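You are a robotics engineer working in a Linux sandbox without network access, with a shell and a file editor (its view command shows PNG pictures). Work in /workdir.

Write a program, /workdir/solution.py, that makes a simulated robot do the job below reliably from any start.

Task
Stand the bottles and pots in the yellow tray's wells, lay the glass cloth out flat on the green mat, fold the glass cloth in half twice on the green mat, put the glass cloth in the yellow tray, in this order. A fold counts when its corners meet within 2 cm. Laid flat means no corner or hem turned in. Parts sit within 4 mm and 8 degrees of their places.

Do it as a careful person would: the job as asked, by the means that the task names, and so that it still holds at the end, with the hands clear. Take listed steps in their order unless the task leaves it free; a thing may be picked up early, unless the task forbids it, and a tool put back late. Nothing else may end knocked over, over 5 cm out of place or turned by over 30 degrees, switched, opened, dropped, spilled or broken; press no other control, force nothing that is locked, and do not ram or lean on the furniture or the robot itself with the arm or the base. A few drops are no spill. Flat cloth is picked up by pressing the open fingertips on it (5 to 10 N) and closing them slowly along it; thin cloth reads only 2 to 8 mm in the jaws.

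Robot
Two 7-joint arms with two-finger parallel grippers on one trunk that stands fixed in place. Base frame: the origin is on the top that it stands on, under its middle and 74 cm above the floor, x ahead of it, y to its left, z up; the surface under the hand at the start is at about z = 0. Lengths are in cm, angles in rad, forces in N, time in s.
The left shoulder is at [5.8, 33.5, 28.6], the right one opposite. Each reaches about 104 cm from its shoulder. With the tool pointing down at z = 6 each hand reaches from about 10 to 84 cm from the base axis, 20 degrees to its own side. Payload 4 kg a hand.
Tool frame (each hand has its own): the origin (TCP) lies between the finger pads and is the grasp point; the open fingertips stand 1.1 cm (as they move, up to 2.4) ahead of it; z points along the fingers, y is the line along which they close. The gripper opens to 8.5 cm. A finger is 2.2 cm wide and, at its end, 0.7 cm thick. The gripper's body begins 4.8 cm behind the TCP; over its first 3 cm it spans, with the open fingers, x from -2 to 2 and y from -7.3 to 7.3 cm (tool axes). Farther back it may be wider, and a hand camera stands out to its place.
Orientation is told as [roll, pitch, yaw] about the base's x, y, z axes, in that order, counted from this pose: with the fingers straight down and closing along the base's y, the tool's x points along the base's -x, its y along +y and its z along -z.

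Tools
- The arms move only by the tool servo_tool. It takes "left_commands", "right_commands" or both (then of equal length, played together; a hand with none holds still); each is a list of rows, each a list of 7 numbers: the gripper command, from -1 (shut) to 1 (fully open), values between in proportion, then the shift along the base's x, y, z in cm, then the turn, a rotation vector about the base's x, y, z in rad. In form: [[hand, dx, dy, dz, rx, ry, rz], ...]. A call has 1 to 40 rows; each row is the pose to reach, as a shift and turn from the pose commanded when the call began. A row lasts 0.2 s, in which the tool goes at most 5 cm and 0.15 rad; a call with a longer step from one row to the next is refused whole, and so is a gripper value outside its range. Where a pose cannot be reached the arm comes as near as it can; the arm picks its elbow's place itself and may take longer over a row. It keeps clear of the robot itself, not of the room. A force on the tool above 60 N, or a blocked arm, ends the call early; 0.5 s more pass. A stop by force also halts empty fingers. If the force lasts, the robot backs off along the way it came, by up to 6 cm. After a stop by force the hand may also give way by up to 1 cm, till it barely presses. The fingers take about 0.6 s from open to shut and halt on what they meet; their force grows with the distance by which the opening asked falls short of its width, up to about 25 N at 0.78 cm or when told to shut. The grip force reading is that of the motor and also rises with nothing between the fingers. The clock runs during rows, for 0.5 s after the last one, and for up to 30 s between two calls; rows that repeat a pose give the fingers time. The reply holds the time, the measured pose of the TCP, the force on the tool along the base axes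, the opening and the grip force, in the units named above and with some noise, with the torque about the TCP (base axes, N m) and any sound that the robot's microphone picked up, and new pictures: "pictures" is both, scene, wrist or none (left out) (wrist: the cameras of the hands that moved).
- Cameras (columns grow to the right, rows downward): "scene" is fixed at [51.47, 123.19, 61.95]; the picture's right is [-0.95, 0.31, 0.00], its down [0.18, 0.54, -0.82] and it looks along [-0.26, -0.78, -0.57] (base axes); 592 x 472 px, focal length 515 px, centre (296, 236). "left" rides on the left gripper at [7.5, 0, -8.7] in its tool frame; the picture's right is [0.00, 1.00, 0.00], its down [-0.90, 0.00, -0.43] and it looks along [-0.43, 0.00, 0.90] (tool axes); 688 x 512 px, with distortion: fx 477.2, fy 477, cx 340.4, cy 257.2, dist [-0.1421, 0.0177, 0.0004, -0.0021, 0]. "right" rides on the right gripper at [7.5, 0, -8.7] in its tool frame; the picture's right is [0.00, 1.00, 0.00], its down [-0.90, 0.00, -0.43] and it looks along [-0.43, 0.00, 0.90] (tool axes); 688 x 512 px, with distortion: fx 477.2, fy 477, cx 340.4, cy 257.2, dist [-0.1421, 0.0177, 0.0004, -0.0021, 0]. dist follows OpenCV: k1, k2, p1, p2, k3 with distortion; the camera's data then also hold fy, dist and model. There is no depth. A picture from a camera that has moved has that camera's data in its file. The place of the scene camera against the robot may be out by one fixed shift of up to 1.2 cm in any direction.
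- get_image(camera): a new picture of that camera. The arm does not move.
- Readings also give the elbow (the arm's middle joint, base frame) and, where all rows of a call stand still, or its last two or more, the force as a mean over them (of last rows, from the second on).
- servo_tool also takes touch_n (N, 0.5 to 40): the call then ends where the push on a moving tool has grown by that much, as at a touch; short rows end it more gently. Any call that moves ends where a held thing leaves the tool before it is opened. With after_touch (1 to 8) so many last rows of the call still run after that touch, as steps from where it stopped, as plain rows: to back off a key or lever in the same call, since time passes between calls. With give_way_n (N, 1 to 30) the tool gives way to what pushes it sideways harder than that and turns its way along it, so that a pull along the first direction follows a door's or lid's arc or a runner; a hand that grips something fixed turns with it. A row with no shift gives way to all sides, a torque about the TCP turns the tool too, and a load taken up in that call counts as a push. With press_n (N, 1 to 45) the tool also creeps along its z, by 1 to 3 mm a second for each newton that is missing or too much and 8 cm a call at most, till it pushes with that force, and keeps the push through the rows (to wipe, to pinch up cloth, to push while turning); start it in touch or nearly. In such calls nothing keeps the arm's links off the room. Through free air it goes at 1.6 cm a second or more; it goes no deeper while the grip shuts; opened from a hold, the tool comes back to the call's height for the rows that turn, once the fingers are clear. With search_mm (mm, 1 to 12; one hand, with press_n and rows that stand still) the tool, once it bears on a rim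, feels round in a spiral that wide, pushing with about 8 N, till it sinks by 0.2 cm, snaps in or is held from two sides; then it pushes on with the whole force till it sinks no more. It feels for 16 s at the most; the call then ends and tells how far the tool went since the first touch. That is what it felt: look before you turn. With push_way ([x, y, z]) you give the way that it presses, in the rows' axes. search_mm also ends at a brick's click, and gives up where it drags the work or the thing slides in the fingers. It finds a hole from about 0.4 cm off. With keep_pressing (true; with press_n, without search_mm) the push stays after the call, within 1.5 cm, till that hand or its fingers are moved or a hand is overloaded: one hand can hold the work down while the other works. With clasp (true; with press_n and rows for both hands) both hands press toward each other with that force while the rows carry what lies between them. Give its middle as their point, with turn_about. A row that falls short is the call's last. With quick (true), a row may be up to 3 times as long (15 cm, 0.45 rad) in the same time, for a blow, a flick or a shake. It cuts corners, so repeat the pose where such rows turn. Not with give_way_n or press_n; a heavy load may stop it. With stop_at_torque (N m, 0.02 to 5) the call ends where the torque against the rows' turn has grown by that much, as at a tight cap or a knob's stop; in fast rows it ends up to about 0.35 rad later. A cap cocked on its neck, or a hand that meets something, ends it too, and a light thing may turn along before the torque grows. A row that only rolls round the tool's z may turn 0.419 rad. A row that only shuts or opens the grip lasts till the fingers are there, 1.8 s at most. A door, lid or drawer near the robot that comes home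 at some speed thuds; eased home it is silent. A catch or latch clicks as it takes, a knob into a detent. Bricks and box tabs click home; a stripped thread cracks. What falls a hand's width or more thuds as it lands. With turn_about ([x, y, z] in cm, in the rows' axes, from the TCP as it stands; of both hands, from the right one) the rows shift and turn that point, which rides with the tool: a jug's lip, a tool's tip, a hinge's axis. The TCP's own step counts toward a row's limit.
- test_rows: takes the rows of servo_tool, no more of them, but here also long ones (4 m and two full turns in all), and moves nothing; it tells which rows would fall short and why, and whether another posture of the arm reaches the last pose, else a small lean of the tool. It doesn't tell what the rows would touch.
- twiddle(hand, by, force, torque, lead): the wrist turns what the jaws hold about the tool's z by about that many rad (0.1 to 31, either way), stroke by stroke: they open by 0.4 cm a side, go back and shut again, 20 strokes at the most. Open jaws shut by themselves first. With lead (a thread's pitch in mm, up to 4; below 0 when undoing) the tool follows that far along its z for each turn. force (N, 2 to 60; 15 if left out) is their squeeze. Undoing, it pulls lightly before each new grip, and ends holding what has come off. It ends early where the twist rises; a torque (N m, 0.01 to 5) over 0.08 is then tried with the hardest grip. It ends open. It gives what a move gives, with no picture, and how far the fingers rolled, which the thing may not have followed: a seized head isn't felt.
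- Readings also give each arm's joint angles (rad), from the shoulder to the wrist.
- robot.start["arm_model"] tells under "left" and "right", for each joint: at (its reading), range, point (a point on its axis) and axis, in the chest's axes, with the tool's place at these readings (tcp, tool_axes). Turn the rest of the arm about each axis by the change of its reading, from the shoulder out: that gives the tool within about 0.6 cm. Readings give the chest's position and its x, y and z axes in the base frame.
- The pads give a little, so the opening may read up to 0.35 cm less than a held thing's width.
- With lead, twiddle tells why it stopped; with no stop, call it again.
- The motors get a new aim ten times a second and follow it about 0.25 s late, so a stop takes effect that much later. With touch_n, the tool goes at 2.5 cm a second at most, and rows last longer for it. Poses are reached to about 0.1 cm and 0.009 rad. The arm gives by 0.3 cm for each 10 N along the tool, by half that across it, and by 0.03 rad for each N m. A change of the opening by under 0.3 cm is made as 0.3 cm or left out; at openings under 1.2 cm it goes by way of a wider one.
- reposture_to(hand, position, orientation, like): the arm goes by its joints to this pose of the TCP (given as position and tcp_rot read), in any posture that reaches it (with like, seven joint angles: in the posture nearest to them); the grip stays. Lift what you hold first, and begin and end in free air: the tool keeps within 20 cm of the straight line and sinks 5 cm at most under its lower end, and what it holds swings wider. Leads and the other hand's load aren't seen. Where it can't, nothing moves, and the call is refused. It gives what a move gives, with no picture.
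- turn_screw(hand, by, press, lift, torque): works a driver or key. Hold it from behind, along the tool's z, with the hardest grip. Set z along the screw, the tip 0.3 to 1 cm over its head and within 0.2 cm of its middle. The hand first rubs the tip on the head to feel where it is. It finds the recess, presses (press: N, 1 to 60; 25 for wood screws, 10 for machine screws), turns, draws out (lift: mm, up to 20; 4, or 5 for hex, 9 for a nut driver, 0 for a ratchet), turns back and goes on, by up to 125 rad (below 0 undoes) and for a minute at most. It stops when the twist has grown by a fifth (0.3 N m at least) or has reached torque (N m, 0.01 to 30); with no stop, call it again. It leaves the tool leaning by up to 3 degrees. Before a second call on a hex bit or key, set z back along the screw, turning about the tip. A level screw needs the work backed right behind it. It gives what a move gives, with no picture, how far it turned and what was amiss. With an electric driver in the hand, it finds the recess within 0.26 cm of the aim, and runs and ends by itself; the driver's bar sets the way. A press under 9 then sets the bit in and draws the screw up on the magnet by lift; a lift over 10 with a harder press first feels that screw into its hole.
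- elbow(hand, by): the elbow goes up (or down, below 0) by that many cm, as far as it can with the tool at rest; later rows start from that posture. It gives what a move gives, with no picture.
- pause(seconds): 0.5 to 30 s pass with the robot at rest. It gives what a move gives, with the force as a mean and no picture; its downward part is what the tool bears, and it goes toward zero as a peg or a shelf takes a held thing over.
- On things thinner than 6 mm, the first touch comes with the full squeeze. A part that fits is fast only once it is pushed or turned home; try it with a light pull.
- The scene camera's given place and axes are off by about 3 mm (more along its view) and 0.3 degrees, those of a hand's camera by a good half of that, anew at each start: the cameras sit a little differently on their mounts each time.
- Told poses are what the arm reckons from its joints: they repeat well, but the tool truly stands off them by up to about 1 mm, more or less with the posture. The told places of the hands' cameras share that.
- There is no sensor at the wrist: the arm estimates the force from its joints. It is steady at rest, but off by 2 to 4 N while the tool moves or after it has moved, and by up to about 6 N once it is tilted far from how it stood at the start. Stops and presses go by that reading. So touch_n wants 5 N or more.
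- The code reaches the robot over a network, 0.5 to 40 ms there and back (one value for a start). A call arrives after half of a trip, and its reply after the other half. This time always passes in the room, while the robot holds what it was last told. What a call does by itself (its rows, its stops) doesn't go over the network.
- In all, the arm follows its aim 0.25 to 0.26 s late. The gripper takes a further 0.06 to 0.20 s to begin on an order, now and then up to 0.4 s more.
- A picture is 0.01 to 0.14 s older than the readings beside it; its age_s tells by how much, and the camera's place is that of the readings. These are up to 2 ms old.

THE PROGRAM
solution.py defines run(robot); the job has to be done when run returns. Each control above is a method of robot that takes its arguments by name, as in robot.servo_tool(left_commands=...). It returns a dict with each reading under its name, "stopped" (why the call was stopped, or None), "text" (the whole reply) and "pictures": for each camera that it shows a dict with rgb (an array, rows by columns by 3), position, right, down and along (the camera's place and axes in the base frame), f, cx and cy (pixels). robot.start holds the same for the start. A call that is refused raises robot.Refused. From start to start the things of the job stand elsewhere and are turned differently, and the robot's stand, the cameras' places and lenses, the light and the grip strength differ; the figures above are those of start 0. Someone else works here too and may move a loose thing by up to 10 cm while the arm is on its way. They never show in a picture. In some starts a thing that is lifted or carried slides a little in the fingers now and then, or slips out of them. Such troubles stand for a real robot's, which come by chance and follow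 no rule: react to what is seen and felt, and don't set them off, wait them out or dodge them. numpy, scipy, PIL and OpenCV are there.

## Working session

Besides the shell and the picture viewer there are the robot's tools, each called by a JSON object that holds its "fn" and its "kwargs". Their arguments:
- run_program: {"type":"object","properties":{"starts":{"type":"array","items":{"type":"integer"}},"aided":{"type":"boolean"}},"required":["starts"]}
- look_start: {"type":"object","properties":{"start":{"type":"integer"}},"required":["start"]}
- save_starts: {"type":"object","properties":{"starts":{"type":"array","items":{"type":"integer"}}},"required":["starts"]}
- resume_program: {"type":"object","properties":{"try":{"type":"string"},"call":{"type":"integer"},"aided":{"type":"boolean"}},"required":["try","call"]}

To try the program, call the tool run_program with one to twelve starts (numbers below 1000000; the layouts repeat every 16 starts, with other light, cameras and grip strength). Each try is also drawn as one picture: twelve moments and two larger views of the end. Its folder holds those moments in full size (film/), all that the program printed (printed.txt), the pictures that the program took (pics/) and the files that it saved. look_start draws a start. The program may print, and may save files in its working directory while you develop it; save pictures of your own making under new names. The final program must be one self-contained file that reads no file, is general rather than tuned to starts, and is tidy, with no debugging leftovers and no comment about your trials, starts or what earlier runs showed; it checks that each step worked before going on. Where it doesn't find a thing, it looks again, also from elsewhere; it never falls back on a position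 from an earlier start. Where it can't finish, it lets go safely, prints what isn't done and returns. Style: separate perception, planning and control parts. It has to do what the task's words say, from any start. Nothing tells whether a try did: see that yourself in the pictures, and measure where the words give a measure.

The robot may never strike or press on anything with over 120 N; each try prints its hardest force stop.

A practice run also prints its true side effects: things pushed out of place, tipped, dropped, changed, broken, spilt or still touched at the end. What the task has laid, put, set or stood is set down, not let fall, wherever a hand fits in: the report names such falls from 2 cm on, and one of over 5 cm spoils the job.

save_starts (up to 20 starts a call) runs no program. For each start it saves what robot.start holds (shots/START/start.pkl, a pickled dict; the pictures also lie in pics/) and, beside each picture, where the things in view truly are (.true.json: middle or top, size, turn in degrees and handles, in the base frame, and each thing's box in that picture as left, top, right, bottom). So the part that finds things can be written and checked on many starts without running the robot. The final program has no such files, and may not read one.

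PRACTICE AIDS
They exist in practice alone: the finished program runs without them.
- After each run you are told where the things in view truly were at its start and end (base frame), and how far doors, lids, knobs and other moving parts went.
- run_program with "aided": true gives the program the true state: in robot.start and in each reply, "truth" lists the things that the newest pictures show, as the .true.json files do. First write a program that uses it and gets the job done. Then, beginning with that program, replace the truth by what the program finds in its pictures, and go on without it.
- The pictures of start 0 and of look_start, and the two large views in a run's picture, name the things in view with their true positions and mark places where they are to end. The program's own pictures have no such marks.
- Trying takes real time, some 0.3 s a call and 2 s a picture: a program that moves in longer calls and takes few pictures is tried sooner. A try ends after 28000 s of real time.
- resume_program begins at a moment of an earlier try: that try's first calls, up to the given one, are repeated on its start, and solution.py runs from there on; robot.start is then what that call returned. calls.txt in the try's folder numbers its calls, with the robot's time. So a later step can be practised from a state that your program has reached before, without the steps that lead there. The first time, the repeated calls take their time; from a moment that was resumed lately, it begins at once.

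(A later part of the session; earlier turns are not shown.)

{"fn": "resume_program", "kwargs": {"try": "070_start56", "call": 44, "aided": true}}

```text
start 56: the program ran to its end; ended at 279 s after 92 calls; force stops 0; side effects: none; picture: runs/074_start56/film.png
truly, at the start (base frame, cm): resin bottle middle [11.9, 6.4, 4.1], turned -32.0 degrees; hardener bottle middle [2.3, 62.8, 3.3], turned 168.0 degrees; pigment pot middle [11.1, -7.1, 2.1], turned -35.0 degrees; gel coat pot middle [3.3, 73.3, 2.4], turned 174.0 degrees; glass cloth middle [31.3, -8.6, 2.0], its own corners [[29.1, -13.3, 0.4], [26.6, -1.1, 0.1], [24.0, -1.6, 2.0], [42.7, -14.5, 0.1]], 25% lying open; green mat top [23.5, 33.0, 0.3], turned -90.0 degrees; yellow tray middle [28.5, 67.5, 1.2], turned 90.0 degrees; shackle pack middle [28.5, -25.0, 0.8], turned 5.0 degrees
truly, at the end (base frame, cm): resin bottle middle [26.2, 56.6, 4.0], turned 165.0 degrees; hardener bottle middle [2.3, 62.8, 3.3], turned 168.0 degrees; pigment pot middle [11.1, -7.1, 2.1], turned -35.0 degrees; gel coat pot middle [3.3, 73.3, 2.4], turned 174.0 degrees; glass cloth middle [31.3, -8.6, 2.0], its own corners [[29.1, -13.3, 0.4], [26.6, -1.1, 0.1], [24.0, -1.6, 2.0], [42.7, -14.5, 0.1]], 25% lying open; green mat top [23.5, 33.0, 0.3], turned -90.0 degrees; yellow tray top [32.4, 68.6, 0.4], turned -92.0 degrees; yellow tray middle [28.8, 68.7, 1.2], turned 88.0 degrees; brown mailer right front ear middle [40.4, -44.6, 0.2], turned to -0.0 degrees (shut 90.0, open 0.0); brown mailer right outer wall middle [32.0, -43.5, 0.2], turned to -0.0 degrees (shut 90.0, open 0.0); brown mailer right wall top middle [32.0, -40.0, 0.2], turned to 0.0 degrees (shut 90.0, open 0.0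); brown mailer right inner wall middle [32.0, -36.6, 0.2], turned to 0.0 degrees (shut 90.0, open 0.0); brown mailer front wall middle [40.5, -56.0, 0.2], turned to 0.0 degrees (shut 90.0, open 0.0); brown mailer middle [32.0, -56.0, 0.2], turned 90.0 degrees; brown mailer right back ear middle [23.6, -44.6, 0.2], turned to 0.0 degrees (shut 90.0, open 0.0); brown mailer back wall middle [23.4, -56.0, 0.2], turned to -0.0 degrees (shut 90.0, open 0.0)
truly, parts that move: brown mailer right outer wall turns from 90 (shut) to 0 (open) degrees: -0 at the start, -0 to -0 on the way, -0 at the end; brown mailer right wall top turns from 90 (shut) to 0 (open) degrees: 0 at the start, 0 to 0 on the way, 0 at the end; brown mailer right inner wall turns from 90 (shut) to 0 (open) degrees: 0 at the start, 0 to 0 on the way, 0 at the end; brown mailer right back ear turns from 90 (shut) to 0 (open) degrees: 0 at the start, 0 to 0 on the way, 0 at the end; brown mailer back wall turns from 90 (shut) to 0 (open) degrees: -0 at the start, -0 to -0 on the way, -0 at the end; brown mailer right lid wing turns from 90 (shut) to 0 (open) degrees: 0 at the start, 0 to 0 on the way, 0 at the end; brown mailer lid turns from 90 (shut) to 0 (open) degrees: -0 at the start, -0 to -0 on the way, -0 at the end; brown mailer tuck flap turns from 90 (shut) to 0 (open) degrees: -0 at the start, -0 to -0 on the way, -0 at the end
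```

```bash
cd /workdir; cut -c1-330 runs/074_start56/log.txt
```

```text
[  0 97/122] BEGUN
[  6 106/136] find_tray () -> F([28.91 68.61] -0.031) 
[  9 115/148] check_wells () -> None (0, [([30.1, 32.2, 2.4], 90), ([2.3, 62.8, 3.3], 0), ([11.1, -7.1, 2.1], 0), ([3.3, 73.3, 2.4], 0)])
[ 13 123/157] find_body () -> [32.27 31.39] 
[ 19 131/172] find_lie (resin bottle, [32.27 31.39]) -> ([34.14 30.97  2.34], 2.87, 1.56) ('centre', array([30.2 , 32.08,  2.4 ]), {'name': 'resin bottle', 'centre': [30.1, 32.2, 2.4], 'size': [4.2, 4.2, 8.2], 'yaw': 75.0, 'tilt': 90, 'foot_top_z': [-0.3, 5.1]})
[ 22 138/183] set_upright (resin bottle, ([34.14 30.97  2.34], 2.87, 1.56)) -> False 
[ 22 138/186] plan_turning () -> (([31.26 31.78  3.53], arr), ([31.26 31.78  4.53], arr), ([31.26 31.78  4.53], arr), ([31.26 31.78  3.53], arr)) 
[ 28 155/204] handle_fallen (resin bottle, (([31.26 31.78  3.53], arr), ([31.26 31.78  4.53], arr), ([31.26 31.78  4.53], arr), ([31.26 31.78  3.53], arr)), 6.20) -> None 4.15
[ 35 164/218] find_body () -> [31.58 29.7 ] 
[ 40 172/232] find_lie (resin bottle, [31.58 29.7 ]) -> ([31.76 28.85  1.57], 1.62, 1.41) ('centre', array([31.55, 32.89,  2.22]), {'name': 'resin bottle', 'centre': [31.5, 33.0, 2.4], 'size': [4.2, 4.2, 8.2], 'yaw': 6.0, 'tilt': 90, 'foot_top_z': [0.0, 4.8]})
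[ 51 196/264] handle_fallen (resin bottle, (([31.49 34.21  3.24], arr), ([31.49 34.21  8.07], arr), ([31.58 32.39  8.07], arr)), 7.20) -> None 4.15
[ 54 205/282]   . servo_tool stopped in row 6 (left hand): the force on the tool changed by as much as was asked; the comman  [37.69, 28.91, 7.16] [37.96, -44.97, 30.0]
[ 56 207/286] set_down (left, resin bottle, ([38.56 28.82  5.87], arr)) -> None {'name': 'resin bottle', 'centre': [37.6, 28.9, 4.4], 'size': [4.2, 4.2, 8.2], 'yaw': 73.0, 'tilt': 0, 'foot_top_z': [0.3, 8.5]}
[ 56 207/286] set_upright (resin bottle, ([31.76 28.85  1.57], 1.62, 1.41)) -> True 
[ 60 212/297] find_tray () -> None 
[ 60 212/299] plan_holds (left, resin bottle, [37.67 28.62  0.3 ], [17.87 61.04  0.4 ]) -> ((3.11, 0.00), (4.42, 0.00), 7.20) 
[ 69 228/323] take (left, resin bottle, (3.11, 0.00), 7.20) -> None (4.15, array([37.62, 28.64,  5.63]), [([37.6, 28.6, 4.4], 0)])
[ 71 233/333]   . servo_tool stopped in row 18 (left hand): the held thing left the tool; the commanded pose is now the meas stopped in row 18 (left hand): the held thing left the tool; the commanded pose is now the measured one [23.31, 55.34, 10.21] [37.96, -44.97, 30.0]
[ 71 233/333] TROUBLE a hand did not get there (stopped in row 18 (left hand): the held thing left the tool; the commanded pose is now the measured one); looking again
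[ 77 241/346] find_tray () -> F([28.95 68.61] -0.032) 
[ 79 245/355] find_tray () -> F([28.91 68.67] -0.032) 
[ 81 251/365] find_tray () -> F([28.93 68.64] -0.031) 
[ 83 257/375] find_tray () -> None 
[ 86 266/386] find_tray () -> None 
[ 88 272/393] plan_holds (right, resin bottle, [26.49 57.92  0.  ], [31.5 30.   0.3]) -> None 
[ 88 272/394] plan_holds (right, resin bottle, [26.49 57.92  0.  ], [31.5 27.   0.3]) -> None 
[ 88 272/394] plan_holds (left, resin bottle, [26.49 57.92  0.  ], [28.5 45.   0.3]) -> ((3.90, 0.00), (3.63, 0.00), 7.20) 
[ 91 278/400] take TROUBLE the resin bottle is no longer where it stood
[ 91 278/400] bring_out TROUBLE the resin bottle is no longer where it stood
[ 91 278/400] TROUBLE the resin bottle is no longer where it stood; looking again
[ 92 279/401] False
```

```bash
cd /workdir; for p in "65 112" "60 112" "63 203" "66 147" "61 163"; do set -- $p; echo "== $1"; sed -n "$(($2-5)),$(($2+2))p" runs/071_start$1/log.txt | cut -c1-250; done; cat dev/t_snap.py
```

```text
== 65
[374 828/2137] look_at_cloth () -> cloth ('v65', 453, 2, '(F([34.06 33.27] -0.048), [31.7  15.79], 0.22, [0.16 0.32 0.13 0.24])', (0.5, [[19.0, 41.9, 0.6], [49.7, 39.8, -0.8], [50.2, 40.3, -1.2], [19.2, 41.6, 0.4]]))
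[374 828/2137] folds_seen () -> 1 gaps [ 0.41  0.81 30.58 30.8  31.07 31.29] z [ 0.6 -0.8 -1.2  0.4]
[378 848/2174]   . servo_tool stopped in row 14 (right hand): the force on the tool changed by as much as was asked; the comm  [48.55, 41.79, -0.28] [48.31, 23.04, 1.64]
[379 850/2179] EASE 8.4 [8.47, 8.15]
[380 854/2187]   . servo_tool stopped in row 16 (right hand): the force on the tool passed its limit at 60 N (the readings ar  [48.46, 41.97, 7.46] [48.36, 22.87, 4.47]
[380 854/2187] TROUBLE a hand did not get there (stopped in row 16 (right hand): the force on the tool passed its limit at 60 N (the readings are from after the stop); the commanded pose is now the measured one); looking again
[388 868/2218] look_at_cloth () -> cloth ('v66', 458, 2, '(F([34.11 33.26] -0.047), [31.7  15.78], 0.18, [0.14 0.33 0.13 0.27])', (0.5, [[19.0, 41.9, 0.6], [49.7, 39.8, -0.8], [50.2, 40.3, -1.2], [19.2, 41.6, 0.4]]))
[388 868/2218] folds_seen () -> 1 gaps [ 0.41  0.81 30.58 30.8  31.07 31.29] z [ 0.6 -0.8 -1.2  0.4]
== 60
[358 731/1624] CSNAP v64 packet out [18.12 45.03] [ 0.64 -0.77] gaps [0.14 0.51 1.   1.08 1.12 1.14] z [0.4 0.4 0.4 0.5]
[363 739/1640] CSNAP v65 packet top [18.12 45.03] [ 0.64 -0.77] gaps [0.14 0.51 1.   1.08 1.12 1.14] z [0.4 0.4 0.4 0.5]
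[363 739/1641] IRON {'right': ('[23.54 42.45]', '(-2.15, 0.25)')} iron
[368 750/1655] REFUSED reposture_to it found no way there; nothing moved {'hand': 'right', 'position': [22.131653653673894, 40.29208664351261, 20.000004551519112], 'orientation': [1.7617587020346548e-06, 0.25000087753426636, -2.14914141595853], 'like
[369 754/1662]   . servo_tool None right hand out of reach, approached as far as the arm can: row 18 (row 18: the arm would meet the other arm; short by 2.0 cm and 0.017 rad) [40.05, 55.01, 30.01] [23.82, 39.3, 20.33]
[369 754/1662] TROUBLE the right arm found no way; looking again
[373 762/1677] look_at_cloth () -> cloth ('v66', 255, 4, '(F([25.18 36.26] -0.090), [15.91 16.07], 0.35, [0.48 0.18 0.17 0.52])', (0.26, [[19.5, 44.5, 0.4], [19.4, 44.6, 0.4], [18.4, 44.7, 0.4], [18.4, 44.2, 0.5]]))
[373 762/1677] folds_seen () -> 2 gaps [0.14 0.51 1.   1.08 1.12 1.14] z [0.4 0.4 0.4 0.5]
== 63
[624 1282/3416] CSNAP v116 packet top [18.23 44.05] [ 0.67 -0.75] gaps [0.24 0.63 0.67 0.71 0.71 0.85] z [0.5 0.4 0.5 0.5]
[624 1282/3416] IRON {'right': ('[23.75 41.68]', '(-2.11, 0.25)')} iron
[629 1293/3428] REFUSED reposture_to it found no way there; nothing moved {'hand': 'right', 'position': [22.425679280706902, 39.47236663872144, 19.999974930259754], 'orientation': [9.177851310049334e-07, 0.25000442165577197, -2.1109136357981644], 'li
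[630 1297/3432]   . servo_tool None right hand out of reach, approached as far as the arm can: row 17 (row 17: the arm would meet the other arm; short by 0.8 cm and 0.0 rad) [40.05, 55.01, 29.96] [23.11, 39.06, 20.07]
[631 1298/3433]   . servo_tool None right hand out of reach, approached as far as the arm can: row 1 (row 1: the arm would meet the other arm; short by 2.5 cm and 0.0 rad) [40.05, 55.01, 29.97] [23.04, 39.08, 19.51]
[631 1298/3433] TROUBLE a hand did not get there (out of reach); looking again
[636 1308/3445] look_at_cloth () -> cloth ('v117', 254, 3, '(F([25.65 35.74] -0.041), [15.71 16.22], 0.82, [1.15 0.19 0.19 0.34])', (0.26, [[18.4, 44.0, 0.5], [18.9, 43.5, 0.4], [18.7, 43.4, 0.5], [19.0, 44.2, 0.5]]))
[636 1308/3445] folds_seen () -> 2 gaps [0.24 0.63 0.67 0.71 0.71 0.85] z [0.5 0.4 0.5 0.5]
== 66
[453 992/2955] CSNAP v75 packet top [18.43 43.55] [ 0.66 -0.75] gaps [0.1  0.1  0.14 0.4  0.41 0.51] z [0.4 0.4 0.5 0.5]
[453 992/2955] IRON {'right': ('[23.93 41.14]', '(-2.12, 0.25)')} iron
[458 1004/2966] REFUSED reposture_to it found no way there; nothing moved {'hand': 'right', 'position': [22.588585313415138, 38.942185749129834, 19.999952980082412], 'orientation': [2.1306885589211788e-07, 0.25000699555158223, -2.117575560283311], 'l
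[459 1008/2970]   . servo_tool None right hand out of reach, approached as far as the arm can: row 17 (row 17: the arm would meet the other arm; short by 0.6 cm and 0.0 rad) [40.03, 54.99, 29.99] [23.06, 38.74, 20.05]
[460 1009/2971]   . servo_tool None right hand out of reach, approached as far as the arm can: row 1 (row 1: the arm would meet the other arm; short by 2.7 cm and 0.0 rad) [40.03, 54.99, 29.99] [23.06, 38.67, 19.73]
[460 1009/2971] TROUBLE a hand did not get there (out of reach); looking again
[465 1018/2981] look_at_cloth () -> cloth ('v76', 254, 4, '(F([25.77 35.12] -0.052), [15.84 16.07], 0.33, [0.34 0.17 0.31 0.42])', (0.26, [[18.9, 43.4, 0.4], [19.0, 43.4, 0.4], [18.5, 43.4, 0.5], [18.9, 43.4, 0.5]]))
[465 1018/2981] folds_seen () -> 2 gaps [0.1  0.1  0.14 0.4  0.41 0.51] z [0.4 0.4 0.5 0.5]
== 61
[524 1102/3096] CSNAP v97 packet out [18.47 44.02] [ 0.65 -0.76] gaps [0.28 0.37 0.63 0.89 0.91 1.16] z [0.7 0.4 0.4 0.4]
[529 1110/3104] CSNAP v98 packet top [18.47 44.02] [ 0.65 -0.76] gaps [0.28 0.37 0.63 0.89 0.91 1.16] z [0.7 0.4 0.4 0.4]
[529 1110/3105] IRON {'right': ('[22.4  42.48]', '(-2.14, 0.25)')} crimp
[534 1122/3119] REFUSED reposture_to it found no way there; nothing moved {'hand': 'right', 'position': [21.023610869979287, 40.30368318552401, 19.999911963828794], 'orientation': [-2.224292901420455e-06, 0.2500105447181755, -2.1358899581952375], 'li
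[535 1126/3124]   . servo_tool None right hand out of reach, approached as far as the arm can: row 17 (row 17: the arm would meet the other arm; short by 0.3 cm and 0.0 rad) [39.95, 55.02, 30.02] [23.72, 38.98, 20.56]
[535 1126/3124] TROUBLE the right arm found no way; looking again
[539 1135/3134] look_at_cloth () -> cloth ('v99', 251, 3, '(F([25.61 35.48] -0.065), [15.64 16.09], 0.33, [0.46 0.07 0.29 0.52])', (0.26, [[18.6, 43.5, 0.7], [19.4, 43.8, 0.4], [19.6, 44.0, 0.4], [18.8, 43.6, 0.4]]))
[539 1135/3134] folds_seen () -> 2 gaps [0.28 0.37 0.63 0.89 0.91 1.16] z [0.7 0.4 0.4 0.4]
CLOTH_TRIES = 40
def corner_snaps(f, corner, centre, tag, ways):
    inward = unit(centre - corner)
    for name, ahead, height, slant, yaw in ways:
        try:
            f.scout.overview(corner + ahead * inward, height, slant, yaw=heading(inward * [0.6, 1]) + yaw)
            log('CSNAP', 'v%d' % _S['k'], tag, name, corner, inward, 'gaps %s z %s' % gaps())
        except Trouble as e:
            log('CSNAP none', tag, name, e)
_work = Folder.work_from_edge
def _snap_work(self, shape):
    key = self.folds, self.rejected, len(self.tried), str(self.tried[-1:])
    if getattr(self, 'snapped', None) != key:
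        self.snapped = key
        if self.folds == 1:
            for i in (1, 2): corner_snaps(self, shape.corners[i], shape.corners[i] + [-5, 5 * (3 - 2 * i)], 'strip%d' % i, [('out', 3, 22, 0.85, 0)])
        else:
            corner_snaps(self, shape.corners[3], shape.frame.origin, 'packet', [('out', 3, 22, 0.85, 0), ('top', 1, 24, 0.2, 0)])
            stroke = (IRONING, CRIMPING, None)[START % 3]
            parts = stroke and plan_stroke(self.room, shape.corners[3], stroke)
            if parts:
                self.iron(parts, stroke)
                corner_snaps(self, shape.corners[3], shape.frame.origin, 'ironed', [('out', 3, 22, 0.85, 0)])
                return
    return _work(self, shape)
Folder.work_from_edge = _snap_work
_advance = Folder.advance
def _snap_advance(self):
    r = _advance(self)
    if r:
        shape = self.room.cloth.as_rectangle(self.room.bench_edge)
        corner_snaps(self, shape.corners[0], shape.frame.origin, 'tray', [('out', 3, 24, 0.8, 0.3), ('top', 1, 26, 0.2, 0.3)])
    return r
Folder.advance = _snap_advance
```

```bash
cd /workdir; cat src/80_job_cloth.py; grep -h "CSNAP" runs/071_start*/log.txt | cut -c1-150 | head -70
```

```text
# ======================================================================================
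# The job: the cloth
# ======================================================================================

class Folder:
    """Spreads, folds and stows the cloth."""

    def __init__(self, scout):
        self.scout, self.rig, self.room = scout, scout.rig, scout.room
        self.expected = None  # where the cloth was taken, till it is seen again
        self.folds = 0        # how many folds the cloth should have by now
        self.tried = []       # the places of the latest pinches for spreading
        self.areas = []       # what the cloth covered before each lay, since it last hung from one hand
        self.pressed = []     # where it was stroked or slid since it was last laid
        self.rejected = 0     # how often it lay on the mat, but not flat enough

    def look_at_cloth(self):
        """The cloth's outline from a view centred on it."""
        room, guess = self.room, self.expected
        if guess is None:
            guess = room.cloth.centre if room.cloth else room.mat.to_base((5, -35))
        for spot in [guess] + self.scout.search_spots(guess):
            for _ in range(3):
                view = self.scout.overview(np.minimum(spot - [6, 0], [room.bench_edge - 22, np.inf]), 58, 0.28)
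                cloth = find_cloth(view, room.cloth_ground, spot)
                if cloth is None:
                    break
                room.cloth, self.expected = cloth, None
                if (cloth.sure | (cloth.points[:, 0] > room.bench_edge - 1.2)).mean() > 0.98 or norm(cloth.centre - spot) < 3:
                    return cloth
                spot = cloth.centre
        raise Trouble('the cloth is not to be seen')

    def look_at_corner(self, corner):
        """How far a corner stands up, from a second view of it from outside."""
        room = self.room
        inward = unit(room.cloth.centre - corner)
        view = self.scout.overview(corner + 4 * inward, 30, 0.7, yaw=heading(inward * [0.5, 1]))
        cloth = find_cloth(view, room.cloth_ground, corner, 15.0)
        if cloth is None or not cloth.lies_like(room.cloth):
            raise Trouble('the cloth is no longer where it lay')
        return room.cloth.rise_at(corner, cloth)

    def look_closely(self, hand, part):
        """How far the hand's own camera shows the pinch's place from where it was planned."""
        room, grip = self.room, part.grip
        cloth = find_cloth(self.rig.look(hand), room.cloth_ground, grip.xy, 12.0)
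        xy = cloth and grip.edge and cloth.locate(grip.edge, 2.2)
        if xy is not None and room.hand_clearance(shifted(pinching_pose(room, grip, part.hold), xy - grip.edge.xy), grip.opening) > -0.2:
            return xy - grip.edge.xy
        if cloth is None or cloth.distance(grip.xy) > 0 or not cloth.lies_like(room.cloth):
            raise Trouble('the cloth is no longer where it lay')
        return np.zeros(2)

    def reach_for(self, parts):
        """Brings the open fingertips to just over the cloth; gives each hand's shift from its plan."""
        rig, room = self.rig, self.room
        hovers = {hand: hovering_pose(room, part) for hand, part in parts.items()}
        order = entry_order(room, hovers)
        if order[0] == 'right':
            self.scout.park('left')
        for hand in order:
            rig.travel(hand, at_safe_height(hovers[hand]), None)
        rig.move({hand: [pose] for hand, pose in hovers.items()}, opening=max(part.grip.opening for part in parts.values()))
        shifts = {hand: self.look_closely(hand, part) for hand, part in parts.items()}
        self.touch_down({hand: shifted(pinching_pose(room, part.grip, part.hold), shifts[hand]) for hand, part in parts.items()})
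        return shifts

    def touch_down(self, poses):
        self.rig.move({hand: [raised(pose, 3.5)] for hand, pose in poses.items()})
        self.rig.try_move({hand: [raised(pose, 0.5)] for hand, pose in poses.items()}, speed=5, touch_n=8)

    def stroke(self, steps, closings, force):
        """Presses the fingertips down and takes them through steps of (opening, shift along the closing)."""
        rig = self.rig
        rig.send({hand: [(backed(shifted(rig.aim[hand], way * closing), min(0, fingertip_reach(opening) - fingertip_reach(steps[0][0]))), opening)
                         for opening, way in steps] for hand, closing in closings.items()}, press_n=force, push_way=[0, 0, -1])

    def pinch(self, parts):
        """Closes the pressed fingertips slowly along the cloth, so that a ridge rises between them.
        Gives the parts of the hands that have too little."""
        grip = next(iter(parts.values())).grip
        shares = np.r_[0, 0, np.linspace(0, 1, 1 + int(grip.opening / 0.45)), 1, 1, 1]
        self.stroke([((1 - s) * grip.opening, s * grip.slide) for s in shares], {hand: part.grip.closing for hand, part in parts.items()}, 8)
        return {hand: part for hand, part in parts.items() if self.rig.opening(hand) < 0.13}

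    def take_hold(self, parts, shifts):
        """Pinches the cloth, a second time with a hand that comes up empty, and lifts it a little."""
        rig, missed = self.rig, self.pinch(parts)
        if missed:
            rig.try_move({hand: [raised(rig.aim[hand], 0.6)] for hand in missed}, speed=3)
            rig.fingers(missed, [1.5, 3.0] + [next(iter(missed.values())).grip.opening] * 2)
            self.touch_down({hand: shifted(dipped_pose(self.room, part.grip, part.hold), shifts[hand]) for hand, part in missed.items()})
            self.pinch(missed)
        pressed = {hand: rig.aim[hand] for hand in parts}
        if min(map(rig.opening, parts)) > 0.08:
            rig.try_move({hand: [raised(pose, 2)] for hand, pose in pressed.items()}, speed=5)
            if min(map(rig.opening, parts)) > 0.08 and not rig.state['stopped']:
                return
            rig.try_move({hand: [raised(pose, 0.4)] for hand, pose in pressed.items()}, speed=5, touch_n=8)
        self.unpinch(parts)
        raise Trouble('the cloth is not in the fingers')

    def unpinch(self, parts):
        """Opens the pressed fingertips, which draws the ridge flat again, and strokes an edge outward."""
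        grip = next(iter(parts.values())).grip
        closings = {hand: self.rig.aim[hand][1][:2, 1] * np.sign(left_of(direction(part.hold.yaw)) @ part.grip.closing)
                    for hand, part in parts.items()}
        steps = [(s * grip.opening, -s * grip.slide) for s in np.r_[0, 0, np.linspace(0, 1, 1 + int(grip.opening / 0.65))]]
        self.stroke(steps + [(grip.opening, -grip.slide - s * SMOOTHING * (grip.slide > 0 and self.folds == 0)) for s in (0.25, 0.5, 0.75, 1, 1)], closings, 5)

    def iron(self, parts, stroke):
        """Takes one fingertip over a corner while the other holds the cloth."""
        self.reach_for(parts)
        (hand, part), = parts.items()
        legs = [np.r_[np.linspace(a, b, 2 + int(abs(b - a) / 0.55)), b, b] for a, b in zip(stroke.openings, stroke.openings[1:])]
        self.stroke([(opening, (part.grip.opening - opening) / 2) for opening in np.concatenate([[part.grip.opening] * 2] + legs)], {hand: part.grip.closing}, 6)
        self.let_go([hand])

    def slide(self, parts):
        """Presses the open fingertips on the cloth, and slides it along the bench under them."""
        self.reach_for(parts)
        (hand, part), = parts.items()
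        height, poses = self.rig.aim[hand][0][2], part.poses[:1] * 3 + part.poses + part.poses[-1:]
        self.expected = part.poses[-1][0][:2]
        self.rig.send({hand: [((at(position, height), axes), part.grip.opening) for position, axes in poses]}, press_n=8, push_way=[0, 0, -1])
        self.let_go([hand])

    def carry_from_edge(self, reaches):
        """Takes the cloth by its faces where it stands over the bench's edge, carries it, and lets it go
        with one hand after the other."""
        rig = self.rig
        for hand in sorted(reaches):
            rig.travel(hand, reaches[hand].approach[0], JAW_GAP, reaches[hand].posture)
        if rig.try_move({hand: reach.approach[1:] for hand, reach in reaches.items()}, speed=8, touch_n=20):
            rig.ease({hand: reach.carry[0] for hand, reach in reaches.items()}, 0.0)
        elif rig.state['stopped']:
            self.room.bench_edge += 0.3   # it was nearer than it looked
        if not all(0.08 < rig.opening(hand) < 1.2 for hand in reaches):
            rig.ease({hand: reach.approach[-1] for hand, reach in reaches.items() if rig.asked[hand] < 1} or rig.aim, JAW_GAP)
            rig.move({hand: reach.approach[-2::-1] for hand, reach in reaches.items()}, speed=8)
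            raise Trouble('the cloth is not in the fingers')
        self.expected = np.mean([reach.carry[-1][0][:2] for reach in reaches.values()], axis=0)
        try:
            self.follow({hand: reach.carry[1:] for hand, reach in reaches.items()}, 9)
        except Trouble:
            self.let_go(list(reaches))
            raise
        for hand, reach in reaches.items():
            rig.ease({hand: reach.retreat[0]}, reach.ajar)
            rig.try_move({hand: reach.retreat[1:]}, speed=5)

    def follow(self, paths, speed):
        """Moves the hands along their paths, and on to the end if the cloth slips from one of them.
        Where they are held up, they take the cloth back the way they came."""
        rig, done = self.rig, 0
        while not rig.try_move({hand: poses[done:] for hand, poses in paths.items()}, speed):
            done += np.argmin(sum(norm(np.array([pose[0] for pose in poses[done:]]) - rig.aim[hand][0]) for hand, poses in paths.items())) + 1
            if 'held thing' not in str(rig.state['stopped']):
                rig.try_move({hand: poses[:max(1, done - 1)][::-1] for hand, poses in paths.items()}, speed)
                raise Trouble('the hands were held up with the cloth')

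    def let_go(self, hands):
        rig = self.rig
        if any(rig.asked[hand] < RELEASE_OPENING for hand in hands):
            rig.fingers(hands, [1.2, RELEASE_OPENING, RELEASE_OPENING])
        rig.try_move({hand: [backed(rig.aim[hand], 5)] for hand in hands}, speed=8)

    def perform(self, plan, speed):
        """Pinches the cloth, takes it along the planned way and lets it go."""
        parts, goal = plan
        shifts = self.reach_for(parts)
        try:
            self.take_hold(parts, shifts)
            self.expected = goal.to_base((CLOTH_SIDE / 3, 0))
            self.follow({hand: [shifted(pose, shifts[hand] * 0.6 ** step) for step, pose in enumerate(part.poses)]
                         for hand, part in parts.items()}, speed)
            if all(part.grip.edge for part in parts.values()):
                self.unpinch(parts)
        finally:
            self.let_go(list(parts))

    def spread(self):
        """Lifts the cloth by the most promising places and lays it down again."""
        self.areas.append(self.room.cloth.area)
        pickup, plan = plan_spreading(self.room, self.tried, idle_lays(self.areas))
        self.folds, self.pressed, self.tried = 0, [], self.tried[-5:] + [places_of(pickup)]
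        if pickup.name == 'single':
            self.areas = []
        self.perform(plan, 14)
        if pickup.name != 'hem':
            self.tried.append(plan[1].to_base(pickup.source.to_local(places_of(pickup))))

    def folds_seen(self, shape):
        """How many good folds a shape shows, of those that were made: 0 for the flat cloth, or None."""
        for folds, leeway in enumerate((3.2, 1.1, 1.5 if self.lies_in_tray(shape) else 1.1)[:self.folds + 1]):
            excess = np.sort(shape.size) - FOLDED_SIZES[folds]
            if excess.min() > -1.0 and excess.max() < 0.9 and shape.misfit < leeway and shape.blunt.max() < 1.3 * leeway:
                return folds
        return None

    def lies_in_tray(self, shape):
        return box_distance(self.room.tray.to_local(shape.corners) - RECESS_AT, RECESS_SIDE / 2).max() < 0.3

    def times_pressed(self, xy):
        return sum(norm(xy - done) < 11 for done in self.pressed)

    def mend_corner(self, corners, stroke, most):
        """Strokes one of the corners that has had fewer strokes than that. Tells whether it did."""
        for corner in corners:
            parts = self.times_pressed(corner) < most and plan_stroke(self.room, corner, stroke)
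            if parts:
                self.pressed.append(corner)
                self.iron(parts, stroke)
                return True
        return False

    def mend_flat(self, shape):
        """Irons a corner that is bunched or turned in, or slides the cloth fully on to the mat. Tells whether it did."""
        room, home = self.room, flat_place(self.room)
        on_mat = lies_on_mat(room, shape)
        if (on_mat or norm(shape.frame.origin - home.origin) < 4) \
                and any(self.mend_corner(shape.corners[shape.blunt > least], IRONING, most) for least, most in ((0.85, 1), (1.1, 2))):
            return True
        parts = not on_mat and self.times_pressed(home.origin) < 4 and plan_slide(room, shape, home)
        if parts:
            self.pressed.append(home.origin)
            self.slide(parts)
        return bool(parts)

    def finish_flat(self, shape):
        """Mends the open cloth, or makes the first fold if it lies flat enough on the mat, or else lays it anew.
        What many lays have not improved passes more easily."""
        room = self.room
        if self.mend_flat(shape):
            return None
        if lies_on_mat(room, shape) and shape.blunt.max() < 1.6:
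            flaws = corner_flaws(shape, [self.look_at_corner(corner) for corner in shape.corners])
            if self.mend_corner(shape.corners[flaws > 0.95], CRIMPING, 2):
                return None
            plan = max(shape.misfit, *flaws) < 1.15 + 0.1 * max(0, self.rejected - 2) and plan_first_fold(room, shape)
            if plan:
                self.folds = 1
                return self.perform(plan, 9)
            self.rejected += 1
        return self.spread()

    def work_from_edge(self, shape):
        """Folds the strip or stows the packet from the bench's edge, or first slides it there.
        A packet that has got partly into the tray is slid the rest of the way."""
        room = self.room
        reaches = lies_over_edge(room, shape) and (plan_second_fold if self.folds == 1 else plan_stow)(room, shape)
        if reaches:
            self.folds = 2
            return self.carry_from_edge(reaches)
        in_tray = self.folds == 2 and norm(shape.frame.origin - tray_place(room).origin) < RECESS_SIDE / 2
        parts = plan_slide(room, shape, tray_place(room) if in_tray else edge_place(room, shape))
        return self.slide(parts) if parts else self.spread()

    def advance(self):
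        """Looks at the cloth and does the next thing that it needs. Tells whether it lies folded in the tray."""
        shape = self.look_at_cloth().as_rectangle(self.room.bench_edge)
        folds = self.folds_seen(shape)
        self.folds = folds or 0
        if folds == 2:
            self.scout.find_the_tray()
            if self.lies_in_tray(shape):
                return True
        if folds:
            self.work_from_edge(shape)
        elif folds == 0 and norm(shape.frame.origin - flat_place(self.room).origin) < 12:
            self.finish_flat(shape)
        else:
            self.spread()
        return False


[438 942/2763] CSNAP v76 strip1 out [43.18 23.4 ] [-0.71  0.71] gaps [ 0.3   1.08 30.61 30.91 31.6  31.9 ] z [0.4 0.4 0.4 0.8]
[443 948/2774] CSNAP v77 strip2 out [42.7  55.27] [-0.71 -0.71] gaps [ 0.3   1.08 30.61 30.91 31.6  31.9 ] z [0.4 0.4 0.4 0.8]
[500 1073/3030] CSNAP v84 packet out [18.29 44.03] [ 0.65 -0.76] gaps [0.14 0.42 0.45 0.81 1.1  1.17] z [0.8 0.4 0.4 0.4]
[505 1081/3037] CSNAP v85 packet top [18.29 44.03] [ 0.65 -0.76] gaps [0.14 0.42 0.45 0.81 1.1  1.17] z [0.8 0.4 0.4 0.4]
[538 1158/3222] CSNAP v91 tray out [25.62 69.08] [0.67 0.74] gaps [0.24 0.3  0.33 0.36 0.46 0.51] z [0.9 0.5 0.5 0.6]
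[542 1163/3228] CSNAP v92 tray top [25.62 69.08] [0.67 0.74] gaps [0.24 0.3  0.33 0.36 0.46 0.51] z [0.9 0.5 0.5 0.6]
[310 618/1236] CSNAP v58 strip1 out [42.77 23.48] [-0.71  0.71] gaps [ 0.2  0.5 31.  31.  31.  31. ] z [0.4 0.6 0.9 0.4]
[315 626/1250] CSNAP v59 strip2 out [42.45 55.19] [-0.71 -0.71] gaps [ 0.2  0.5 31.  31.  31.  31. ] z [0.4 0.6 0.9 0.4]
[358 731/1624] CSNAP v64 packet out [18.12 45.03] [ 0.64 -0.77] gaps [0.14 0.51 1.   1.08 1.12 1.14] z [0.4 0.4 0.4 0.5]
[363 739/1640] CSNAP v65 packet top [18.12 45.03] [ 0.64 -0.77] gaps [0.14 0.51 1.   1.08 1.12 1.14] z [0.4 0.4 0.4 0.5]
[408 850/2172] CSNAP v73 tray out [23.89 70.74] [0.74 0.68] gaps [0.22 0.41 0.45 0.63 0.66 0.81] z [0.5 0.5 0.5 0.7]
[412 855/2183] CSNAP v74 tray top [23.89 70.74] [0.74 0.68] gaps [0.22 0.41 0.45 0.63 0.66 0.81] z [0.5 0.5 0.5 0.7]
[475 992/2899] CSNAP v91 strip1 out [42.97 23.41] [-0.71  0.71] gaps [ 0.5   0.88 30.8  31.01 31.1  31.3 ] z [0.4 0.4 0.4 0.7]
[480 998/2906] CSNAP v92 strip2 out [42.99 55.12] [-0.71 -0.71] gaps [ 0.5   0.88 30.8  31.01 31.1  31.3 ] z [0.4 0.4 0.4 0.7]
[524 1102/3096] CSNAP v97 packet out [18.47 44.02] [ 0.65 -0.76] gaps [0.28 0.37 0.63 0.89 0.91 1.16] z [0.7 0.4 0.4 0.4]
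[529 1110/3104] CSNAP v98 packet top [18.47 44.02] [ 0.65 -0.76] gaps [0.28 0.37 0.63 0.89 0.91 1.16] z [0.7 0.4 0.4 0.4]
[573 1220/3358] CSNAP v106 tray out [25.78 69.25] [0.66 0.75] gaps [0.22 0.46 0.51 0.92 0.98 1.14] z [0.9 0.5 0.5 0.5]
[577 1225/3364] CSNAP v107 tray top [25.78 69.25] [0.66 0.75] gaps [0.22 0.46 0.51 0.92 0.98 1.14] z [0.9 0.5 0.5 0.5]
[368 775/1784] CSNAP v70 strip1 out [42.76 23.22] [-0.71  0.71] gaps [ 0.17  0.47 31.1  31.2  31.4  31.5 ] z [0.5 0.4 0.5 0.7]
[373 782/1800] CSNAP v71 strip2 out [42.59 55.07] [-0.71 -0.71] gaps [ 0.17  0.47 31.1  31.2  31.4  31.5 ] z [0.5 0.4 0.5 0.7]
[429 906/2412] CSNAP v78 packet out [17.53 43.76] [ 0.66 -0.75] gaps [0.17 1.01 1.03 1.12 1.71 1.86] z [1.3 0.4 0.5 0.4]
[435 915/2430] CSNAP v79 packet top [17.53 43.76] [ 0.66 -0.75] gaps [0.17 1.01 1.03 1.12 1.71 1.86] z [1.3 0.4 0.5 0.4]
[469 994/2820] CSNAP v85 tray out [24.07 69.94] [0.71 0.71] gaps [0.14 0.76 0.83 0.89 1.   1.08] z [1.3 0.5 0.5 0.5]
[473 999/2829] CSNAP v86 tray top [24.07 69.94] [0.71 0.71] gaps [0.14 0.76 0.83 0.89 1.   1.08] z [1.3 0.5 0.5 0.5]
[571 1166/3157] CSNAP v109 strip1 out [43.09 23.37] [-0.71  0.71] gaps [ 0.32  0.63 31.2  31.3  31.8  31.9 ] z [0.7 0.4 0.7 0.7]
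[576 1172/3165] CSNAP v110 strip2 out [42.88 55.18] [-0.71 -0.71] gaps [ 0.32  0.63 31.2  31.3  31.8  31.9 ] z [0.7 0.4 0.7 0.7]
[619 1275/3405] CSNAP v115 packet out [18.23 44.05] [ 0.67 -0.75] gaps [0.24 0.63 0.67 0.71 0.71 0.85] z [0.5 0.4 0.5 0.5]
[624 1282/3416] CSNAP v116 packet top [18.23 44.05] [ 0.67 -0.75] gaps [0.24 0.63 0.67 0.71 0.71 0.85] z [0.5 0.4 0.5 0.5]
[670 1392/3648] CSNAP v124 tray out [24.5  70.26] [0.74 0.68] gaps [0.1  0.24 0.68 0.7  0.86 0.87] z [0.7 0.5 0.6 0.6]
[674 1397/3653] CSNAP v125 tray top [24.5  70.26] [0.74 0.68] gaps [0.1  0.24 0.68 0.7  0.86 0.87] z [0.7 0.5 0.6 0.6]
[355 793/1963] CSNAP v62 strip1 out [42.81 20.79] [-0.71  0.71] gaps [ 0.41  0.73 30.9  31.1  31.5  31.7 ] z [0.6 0.5 0.4 0.4]
[360 800/1980] CSNAP v63 strip2 out [42.67 52.58] [-0.71 -0.71] gaps [ 0.41  0.73 30.9  31.1  31.5  31.7 ] z [0.6 0.5 0.4 0.4]
[431 969/2685] CSNAP v71 packet out [17.92 41.51] [ 0.66 -0.75] gaps [0.32 0.37 0.71 0.81 0.84 0.99] z [0.6 1.1 1.1 0.4]
[437 977/2703] CSNAP v72 packet top [17.92 41.51] [ 0.66 -0.75] gaps [0.32 0.37 0.71 0.81 0.84 0.99] z [0.6 1.1 1.1 0.4]
[471 1056/2964] CSNAP v78 tray out [23.96 65.1 ] [0.72 0.69] gaps [0.3  0.41 0.51 0.59 0.71 0.88] z [0.7 1.1 1.  0.5]
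[476 1063/2970] CSNAP v79 tray top [23.96 65.1 ] [0.72 0.69] gaps [0.3  0.41 0.51 0.59 0.71 0.88] z [0.7 1.1 1.  0.5]
[398 871/2632] CSNAP v68 strip1 out [43.36 23.34] [-0.71  0.71] gaps [ 0.22  0.82 30.8  30.9  31.4  31.5 ] z [0.4 0.4 0.4 0.8]
[403 877/2645] CSNAP v69 strip2 out [43.25 55.14] [-0.71 -0.71] gaps [ 0.22  0.82 30.8  30.9  31.4  31.5 ] z [0.4 0.4 0.4 0.8]
[447 984/2944] CSNAP v74 packet out [18.43 43.55] [ 0.66 -0.75] gaps [0.1  0.1  0.14 0.4  0.41 0.51] z [0.4 0.4 0.5 0.5]
[453 992/2955] CSNAP v75 packet top [18.43 43.55] [ 0.66 -0.75] gaps [0.1  0.1  0.14 0.4  0.41 0.51] z [0.4 0.4 0.5 0.5]
[499 1102/3162] CSNAP v83 tray out [25.06 69.76] [0.7  0.72] gaps [0.17 0.22 0.24 0.3  0.37 0.51] z [0.6 0.5 0.7 0.6]
[503 1107/3168] CSNAP v84 tray top [25.06 69.76] [0.7  0.72] gaps [0.17 0.22 0.24 0.3  0.37 0.51] z [0.6 0.5 0.7 0.6]
[914 1963/4634] CSNAP v159 strip1 out [43.   23.45] [-0.71  0.71] gaps [ 0.3   0.73 30.7  30.9  31.3  31.5 ] z [0.5 0.4 0.4 0.5]
[919 1970/4640] CSNAP v160 strip2 out [42.85 55.32] [-0.71 -0.71] gaps [ 0.3   0.73 30.7  30.9  31.3  31.5 ] z [0.5 0.4 0.4 0.5]
[976 2103/4805] CSNAP v167 packet out [17.54 43.74] [ 0.67 -0.74] gaps [0.37 0.55 0.62 0.71 0.92 1.21] z [0.5 0.4 0.8 0.9]
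[982 2112/4812] CSNAP v168 packet top [17.54 43.74] [ 0.67 -0.74] gaps [0.37 0.55 0.62 0.71 0.92 1.21] z [0.5 0.4 0.8 0.9]
[995 2137/4855] CSNAP v170 ironed out [17.54 43.74] [ 0.67 -0.74] gaps [0.37 0.64 0.83 0.9  0.93 1.16] z [0.5 0.4 1.  1.2]
[1033 2230/5055] CSNAP v178 tray out [24.44 69.43] [0.71 0.7 ] gaps [0.37 0.5  0.62 0.71 0.78 0.87] z [0.6 0.5 1.1 1.1]
[1037 2235/5059] CSNAP v179 tray top [24.44 69.43] [0.71 0.7 ] gaps [0.37 0.5  0.62 0.71 0.78 0.87] z [0.6 0.5 1.1 1.1]
[365 824/2204] CSNAP v64 strip1 out [42.98 23.34] [-0.71  0.71] gaps [ 0.37  0.85 31.41 31.6  31.61 31.8 ] z [0.5 0.6 1.2 0.4]
[370 830/2219] CSNAP v65 strip2 out [43.01 55.3 ] [-0.71 -0.71] gaps [ 0.37  0.85 31.41 31.6  31.61 31.8 ] z [0.5 0.6 1.2 0.4]
[426 952/2801] CSNAP v72 packet out [17.6  43.57] [ 0.66 -0.75] gaps [0.4  0.42 0.81 0.95 1.21 1.33] z [0.5 0.5 0.8 0.4]
[432 962/2816] CSNAP v73 packet top [17.6  43.57] [ 0.66 -0.75] gaps [0.4  0.42 0.81 0.95 1.21 1.33] z [0.5 0.5 0.8 0.4]
[481 1067/3069] CSNAP v82 tray out [24.47 70.67] [0.73 0.69] gaps [0.22 0.3  0.36 0.37 0.63 0.7 ] z [0.7 0.7 0.7 0.5]
[485 1072/3075] CSNAP v83 tray top [24.47 70.67] [0.73 0.69] gaps [0.22 0.3  0.36 0.37 0.63 0.7 ] z [0.7 0.7 0.7 0.5]
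[318 672/1328] CSNAP v59 strip1 out [42.9  20.91] [-0.71  0.71] gaps [ 0.51  1.37 30.32 30.7  30.83 31.2 ] z [0.4 1.7 0.5 0.4]
[323 679/1340] CSNAP v60 strip2 out [42.7  52.52] [-0.71 -0.71] gaps [ 0.51  1.37 30.32 30.7  30.83 31.2 ] z [0.4 1.7 0.5 0.4]
[368 795/1830] CSNAP v65 packet out [18.46 42.44] [ 0.67 -0.74] gaps [0.14 0.84 1.14 1.2  1.43 1.55] z [0.4 0.4 1.  1.3]
[374 804/1851] CSNAP v66 packet top [18.46 42.44] [ 0.67 -0.74] gaps [0.14 0.84 1.14 1.2  1.43 1.55] z [0.4 0.4 1.  1.3]
[394 842/1977] CSNAP v68 ironed out [18.46 42.44] [ 0.67 -0.74] gaps [0.14 0.71 0.99 1.06 1.14 1.25] z [0.4 0.4 0.6 1.1]
[434 935/2465] CSNAP v76 tray out [23.66 64.62] [0.73 0.69] gaps [0.14 0.54 1.1  1.14 1.14 1.16] z [0.5 0.6 0.9 1.3]
[439 942/2478] CSNAP v77 tray top [23.66 64.62] [0.73 0.69] gaps [0.14 0.54 1.1  1.14 1.14 1.16] z [0.5 0.6 0.9 1.3]
[535 1163/3198] CSNAP v90 strip1 out [43.09 23.41] [-0.71  0.71] gaps [ 0.24  0.83 30.4  30.5  31.2  31.3 ] z [0.4 0.4 0.6 0.6]
[540 1170/3205] CSNAP v91 strip2 out [42.75 55.19] [-0.71 -0.71] gaps [ 0.24  0.83 30.4  30.5  31.2  31.3 ] z [0.4 0.4 0.6 0.6]
[583 1273/3455] CSNAP v96 packet out [18.63 43.38] [ 0.65 -0.76] gaps [0.42 0.81 0.88 0.99 1.68 1.79] z [0.4 2.  1.2 0.5]
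[589 1282/3465] CSNAP v97 packet top [18.63 43.38] [ 0.65 -0.76] gaps [0.42 0.81 0.88 0.99 1.68 1.79] z [0.4 2.  1.2 0.5]
[634 1392/3673] CSNAP v105 tray out [23.03 68.65] [0.75 0.67] gaps [0.14 0.55 0.66 0.97 1.22 1.36] z [0.5 1.6 0.7 0.6]
[638 1397/3677] CSNAP v106 tray top [23.03 68.65] [0.75 0.67] gaps [0.14 0.55 0.66 0.97 1.22 1.36] z [0.5 1.6 0.7 0.6]
```

```bash
cd /workdir; grep -n "Reach\b\|Reach(" src/50_cloth_planning.py; grep -n "def edge_reach" -A42 src/50_cloth_planning.py || sed -n '/^Reach/,/^def plan_stow/p' src/50_cloth_planning.py; sed -n 100,120p runs/071_start65/log.txt | cut -c1-420
```

```text
436:Reach = namedtuple('Reach', 'approach carry retreat ajar posture', defaults=[None])
471:    return Reach(approach, carry, retreat, ajar)
501:    return Reach(approach, carry, retreat, ajar)
Reach = namedtuple('Reach', 'approach carry retreat ajar posture', defaults=[None])


def pose_under(spot, axes, opening):
    """The tool's pose with the tip of its lower finger at the spot."""
    return spot - fingertip_reach(opening) * axes[:, 2] + opening / 2 * np.sign(axes[2, 1]) * axes[:, 1], axes


def first_workable(room, hand, reaches):
    for reach in reaches:
        backward = through(reach.approach + reach.carry + reach.retreat)[::-1]
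        postures = room.postures_along(hand, backward, room.arms[hand].posture(backward[0]))
        if postures and all(room.hand_clearance(pose, opening) > 0
                            for poses, opening in ((reach.carry, 1.0), (reach.retreat, reach.ajar)) for pose in poses):
            return reach._replace(posture=postures[-1])
    return None


def page_turn(room, shape, side, slope, camera, ajar=1.6):
    """A hand takes the strip's front corner on that side, and turns it over onto the back corner."""
    frame, (length, width) = shape.frame, shape.size
    outward, aside = side * frame.axes[1], side * (width / 2 - 2.8)
    half = (room.bench_edge + 1.7 - frame.to_base((0, aside))[0]) / frame.axes[0, 0]

    def place(share):
        angle = np.pi * share
        axes = reaching_axes(heading(-outward) - side * (0.05 + 0.15 * np.cos(angle)), slope, camera) @ turn(UP, side * angle)
        local = half * np.cos(angle) - 0.15 * share, aside
        return at(frame.to_base(local), 0.35 * length * abs(np.sin(angle)) ** (1 + share / 2) + 0.5 + 0.8 * share), axes

    (start, first), (end, last) = place(0), place(1)
    under = pose_under(start - at(0.4 * frame.axes[0], 4.9), first, JAW_GAP)
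    approach = [at_safe_height(shifted(under, 6 * outward)), shifted(under, 6 * outward), under, pose_under(start, first, JAW_GAP)]
    carry = [pose_under(*place(share), 0.0) for share in np.linspace(0, 1, 15)]
    retreat = [pose_under(end + at(way * outward, z), last, ajar) for way, z in ((0, 0.1), (1, 0.3), (4.5, 0.5), (7, 6))]
    return Reach(approach, carry, retreat, ajar)


def plan_second_fold(room, shape):
    """Both hands take the strip's end from its two sides, and turn it over like a page.
    The hand at the crease comes first."""
    reaches = {hand: first_workable(room, hand, (page_turn(room, shape, side, *way) for way in product((0.6, 0.7, 0.8), (-1, 1))))
               for hand, side in (('right', -1), ('left', 1))}
    return reaches if all(reaches.values()) else None


def drag_to_tray(room, shape, camera, slope, ajar=4.0):
    """The hand takes the packet's front edge, turns the packet toward the tray and draws it in over the
    rim. It keeps low all the way, for the layers of a hanging packet would slip."""
    centre, yaw = shape.frame.origin, shape.frame.yaw
    held = (room.bench_edge + 0.8 - centre[0]) / np.cos(yaw)
    recess = room.tray.to_base(RECESS_AT)
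    way = room.tray.axes[1] * np.sign(room.tray.axes[1] @ (recess - centre))
    rim, end = recess - (RECESS_SIDE / 2 + 0.5) * way, recess + (held - 0.8) * way
    swing = heading(rim - 11 * way - centre)
    keys = [(centre + held * direction(yaw), 0.6, yaw, 0.8)] \
        + [(centre + held * direction(angle), 2.5, angle, 0.9) for angle in np.linspace(yaw, swing, 7)] \
        + [(rim - 11 * way, 2.8, (swing + heading(way)) / 2, 1.0), (rim - 4 * way, 5.0, heading(way), 1.1),
           (rim + 4 * way, 5.2, heading(way), slope - 0.1), (end - 3 * way, 3.7, heading(way), slope), (end, 1.3, heading(way), slope)]
    carry = [pose_under(at(xy, z), reaching_axes(angle + np.pi, steep, camera), 0.0) for xy, z, angle, steep in keys]
    under = pose_under(at(keys[0][0], -3.0), carry[0][1], JAW_GAP)
    outside = shifted(under, 4.5 * direction(yaw))
    approach = [(at(under[0], SAFE_HEIGHT), reaching_axes(yaw + np.pi, 1.3, camera)), raised(outside, 5), outside, under,
                raised(under, 3.6)]
    retreat = [pose_under(at(end + on * way, z), carry[-1][1], ajar) for on, z in ((0.5, 1.3), (2.2, 2.6), (3.5, 5), (4, 9))]
    return Reach(approach, carry, retreat, ajar)


def plan_stow(room, shape):
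[335 749/1721] PINCH [0.21, 0.21]
[352 788/1949] look_at_cloth () -> cloth ('v61', 502, 4, '(F([34.83 36.65] 0.005), [15.81 31.78], 0.22, [0.2  0.08 0.14 0.25])', (0.51, [[42.8, 52.4, 0.6], [42.5, 21.3, 0.5], [42.9, 20.7, 0.4], [42.5, 52.2, 0.4]]))
[352 788/1949] folds_seen () -> 1 gaps [ 0.41  0.73 30.9  31.1  31.5  31.7 ] z [0.6 0.5 0.4 0.4]
[355 793/1963] CSNAP v62 strip1 out [42.81 20.79] [-0.71  0.71] gaps [ 0.41  0.73 30.9  31.1  31.5  31.7 ] z [0.6 0.5 0.4 0.4]
[360 800/1980] CSNAP v63 strip2 out [42.67 52.58] [-0.71 -0.71] gaps [ 0.41  0.73 30.9  31.1  31.5  31.7 ] z [0.6 0.5 0.4 0.4]
[360 800/1980] SLIDE {'left': ('[34.83 36.65]', '(3.15, 0.00)', '[34.16 33.    1.86]')}
[365 808/1998] look_closely () -> [0. 0.] v64
[374 828/2137] look_at_cloth () -> cloth ('v65', 453, 2, '(F([34.06 33.27] -0.048), [31.7  15.79], 0.22, [0.16 0.32 0.13 0.24])', (0.5, [[19.0, 41.9, 0.6], [49.7, 39.8, -0.8], [50.2, 40.3, -1.2], [19.2, 41.6, 0.4]]))
[374 828/2137] folds_seen () -> 1 gaps [ 0.41  0.81 30.58 30.8  31.07 31.29] z [ 0.6 -0.8 -1.2  0.4]
[378 848/2174]   . servo_tool stopped in row 14 (right hand): the force on the tool changed by as much as was asked; the comm  [48.55, 41.79, -0.28] [48.31, 23.04, 1.64]
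[379 850/2179] EASE 8.4 [8.47, 8.15]
[380 854/2187]   . servo_tool stopped in row 16 (right hand): the force on the tool passed its limit at 60 N (the readings ar  [48.46, 41.97, 7.46] [48.36, 22.87, 4.47]
[380 854/2187] TROUBLE a hand did not get there (stopped in row 16 (right hand): the force on the tool passed its limit at 60 N (the readings are from after the stop); the commanded pose is now the measured one); looking again
[388 868/2218] look_at_cloth () -> cloth ('v66', 458, 2, '(F([34.11 33.26] -0.047), [31.7  15.78], 0.18, [0.14 0.33 0.13 0.27])', (0.5, [[19.0, 41.9, 0.6], [49.7, 39.8, -0.8], [50.2, 40.3, -1.2], [19.2, 41.6, 0.4]]))
[388 868/2218] folds_seen () -> 1 gaps [ 0.41  0.81 30.58 30.8  31.07 31.29] z [ 0.6 -0.8 -1.2  0.4]
[388 868/2218] SLIDE {'left': ('[34.11 33.26]', '(1.52, 0.00)', '[34.5  33.    1.86]')}
[392 875/2235] look_closely () -> [0. 0.] v67
[401 889/2301] look_at_cloth () -> cloth ('v68', 455, 2, '(F([34.31 33.02] -0.019), [31.7  15.81], 0.18, [0.23 0.22 0.21 0.27])', (0.5, [[19.0, 41.2, 0.6], [49.6, 40.0, -0.8], [50.2, 40.5, -1.2], [19.1, 40.9, 0.4]]))
[401 889/2301] folds_seen () -> 1 gaps [ 0.37  0.88 30.54 30.66 31.14 31.26] z [ 0.6 -0.8 -1.2  0.4]
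[406 915/2395] EASE 0.0 [0.24, 0.24]
[409 924/2530] EASE 1.6 [1.44]
```

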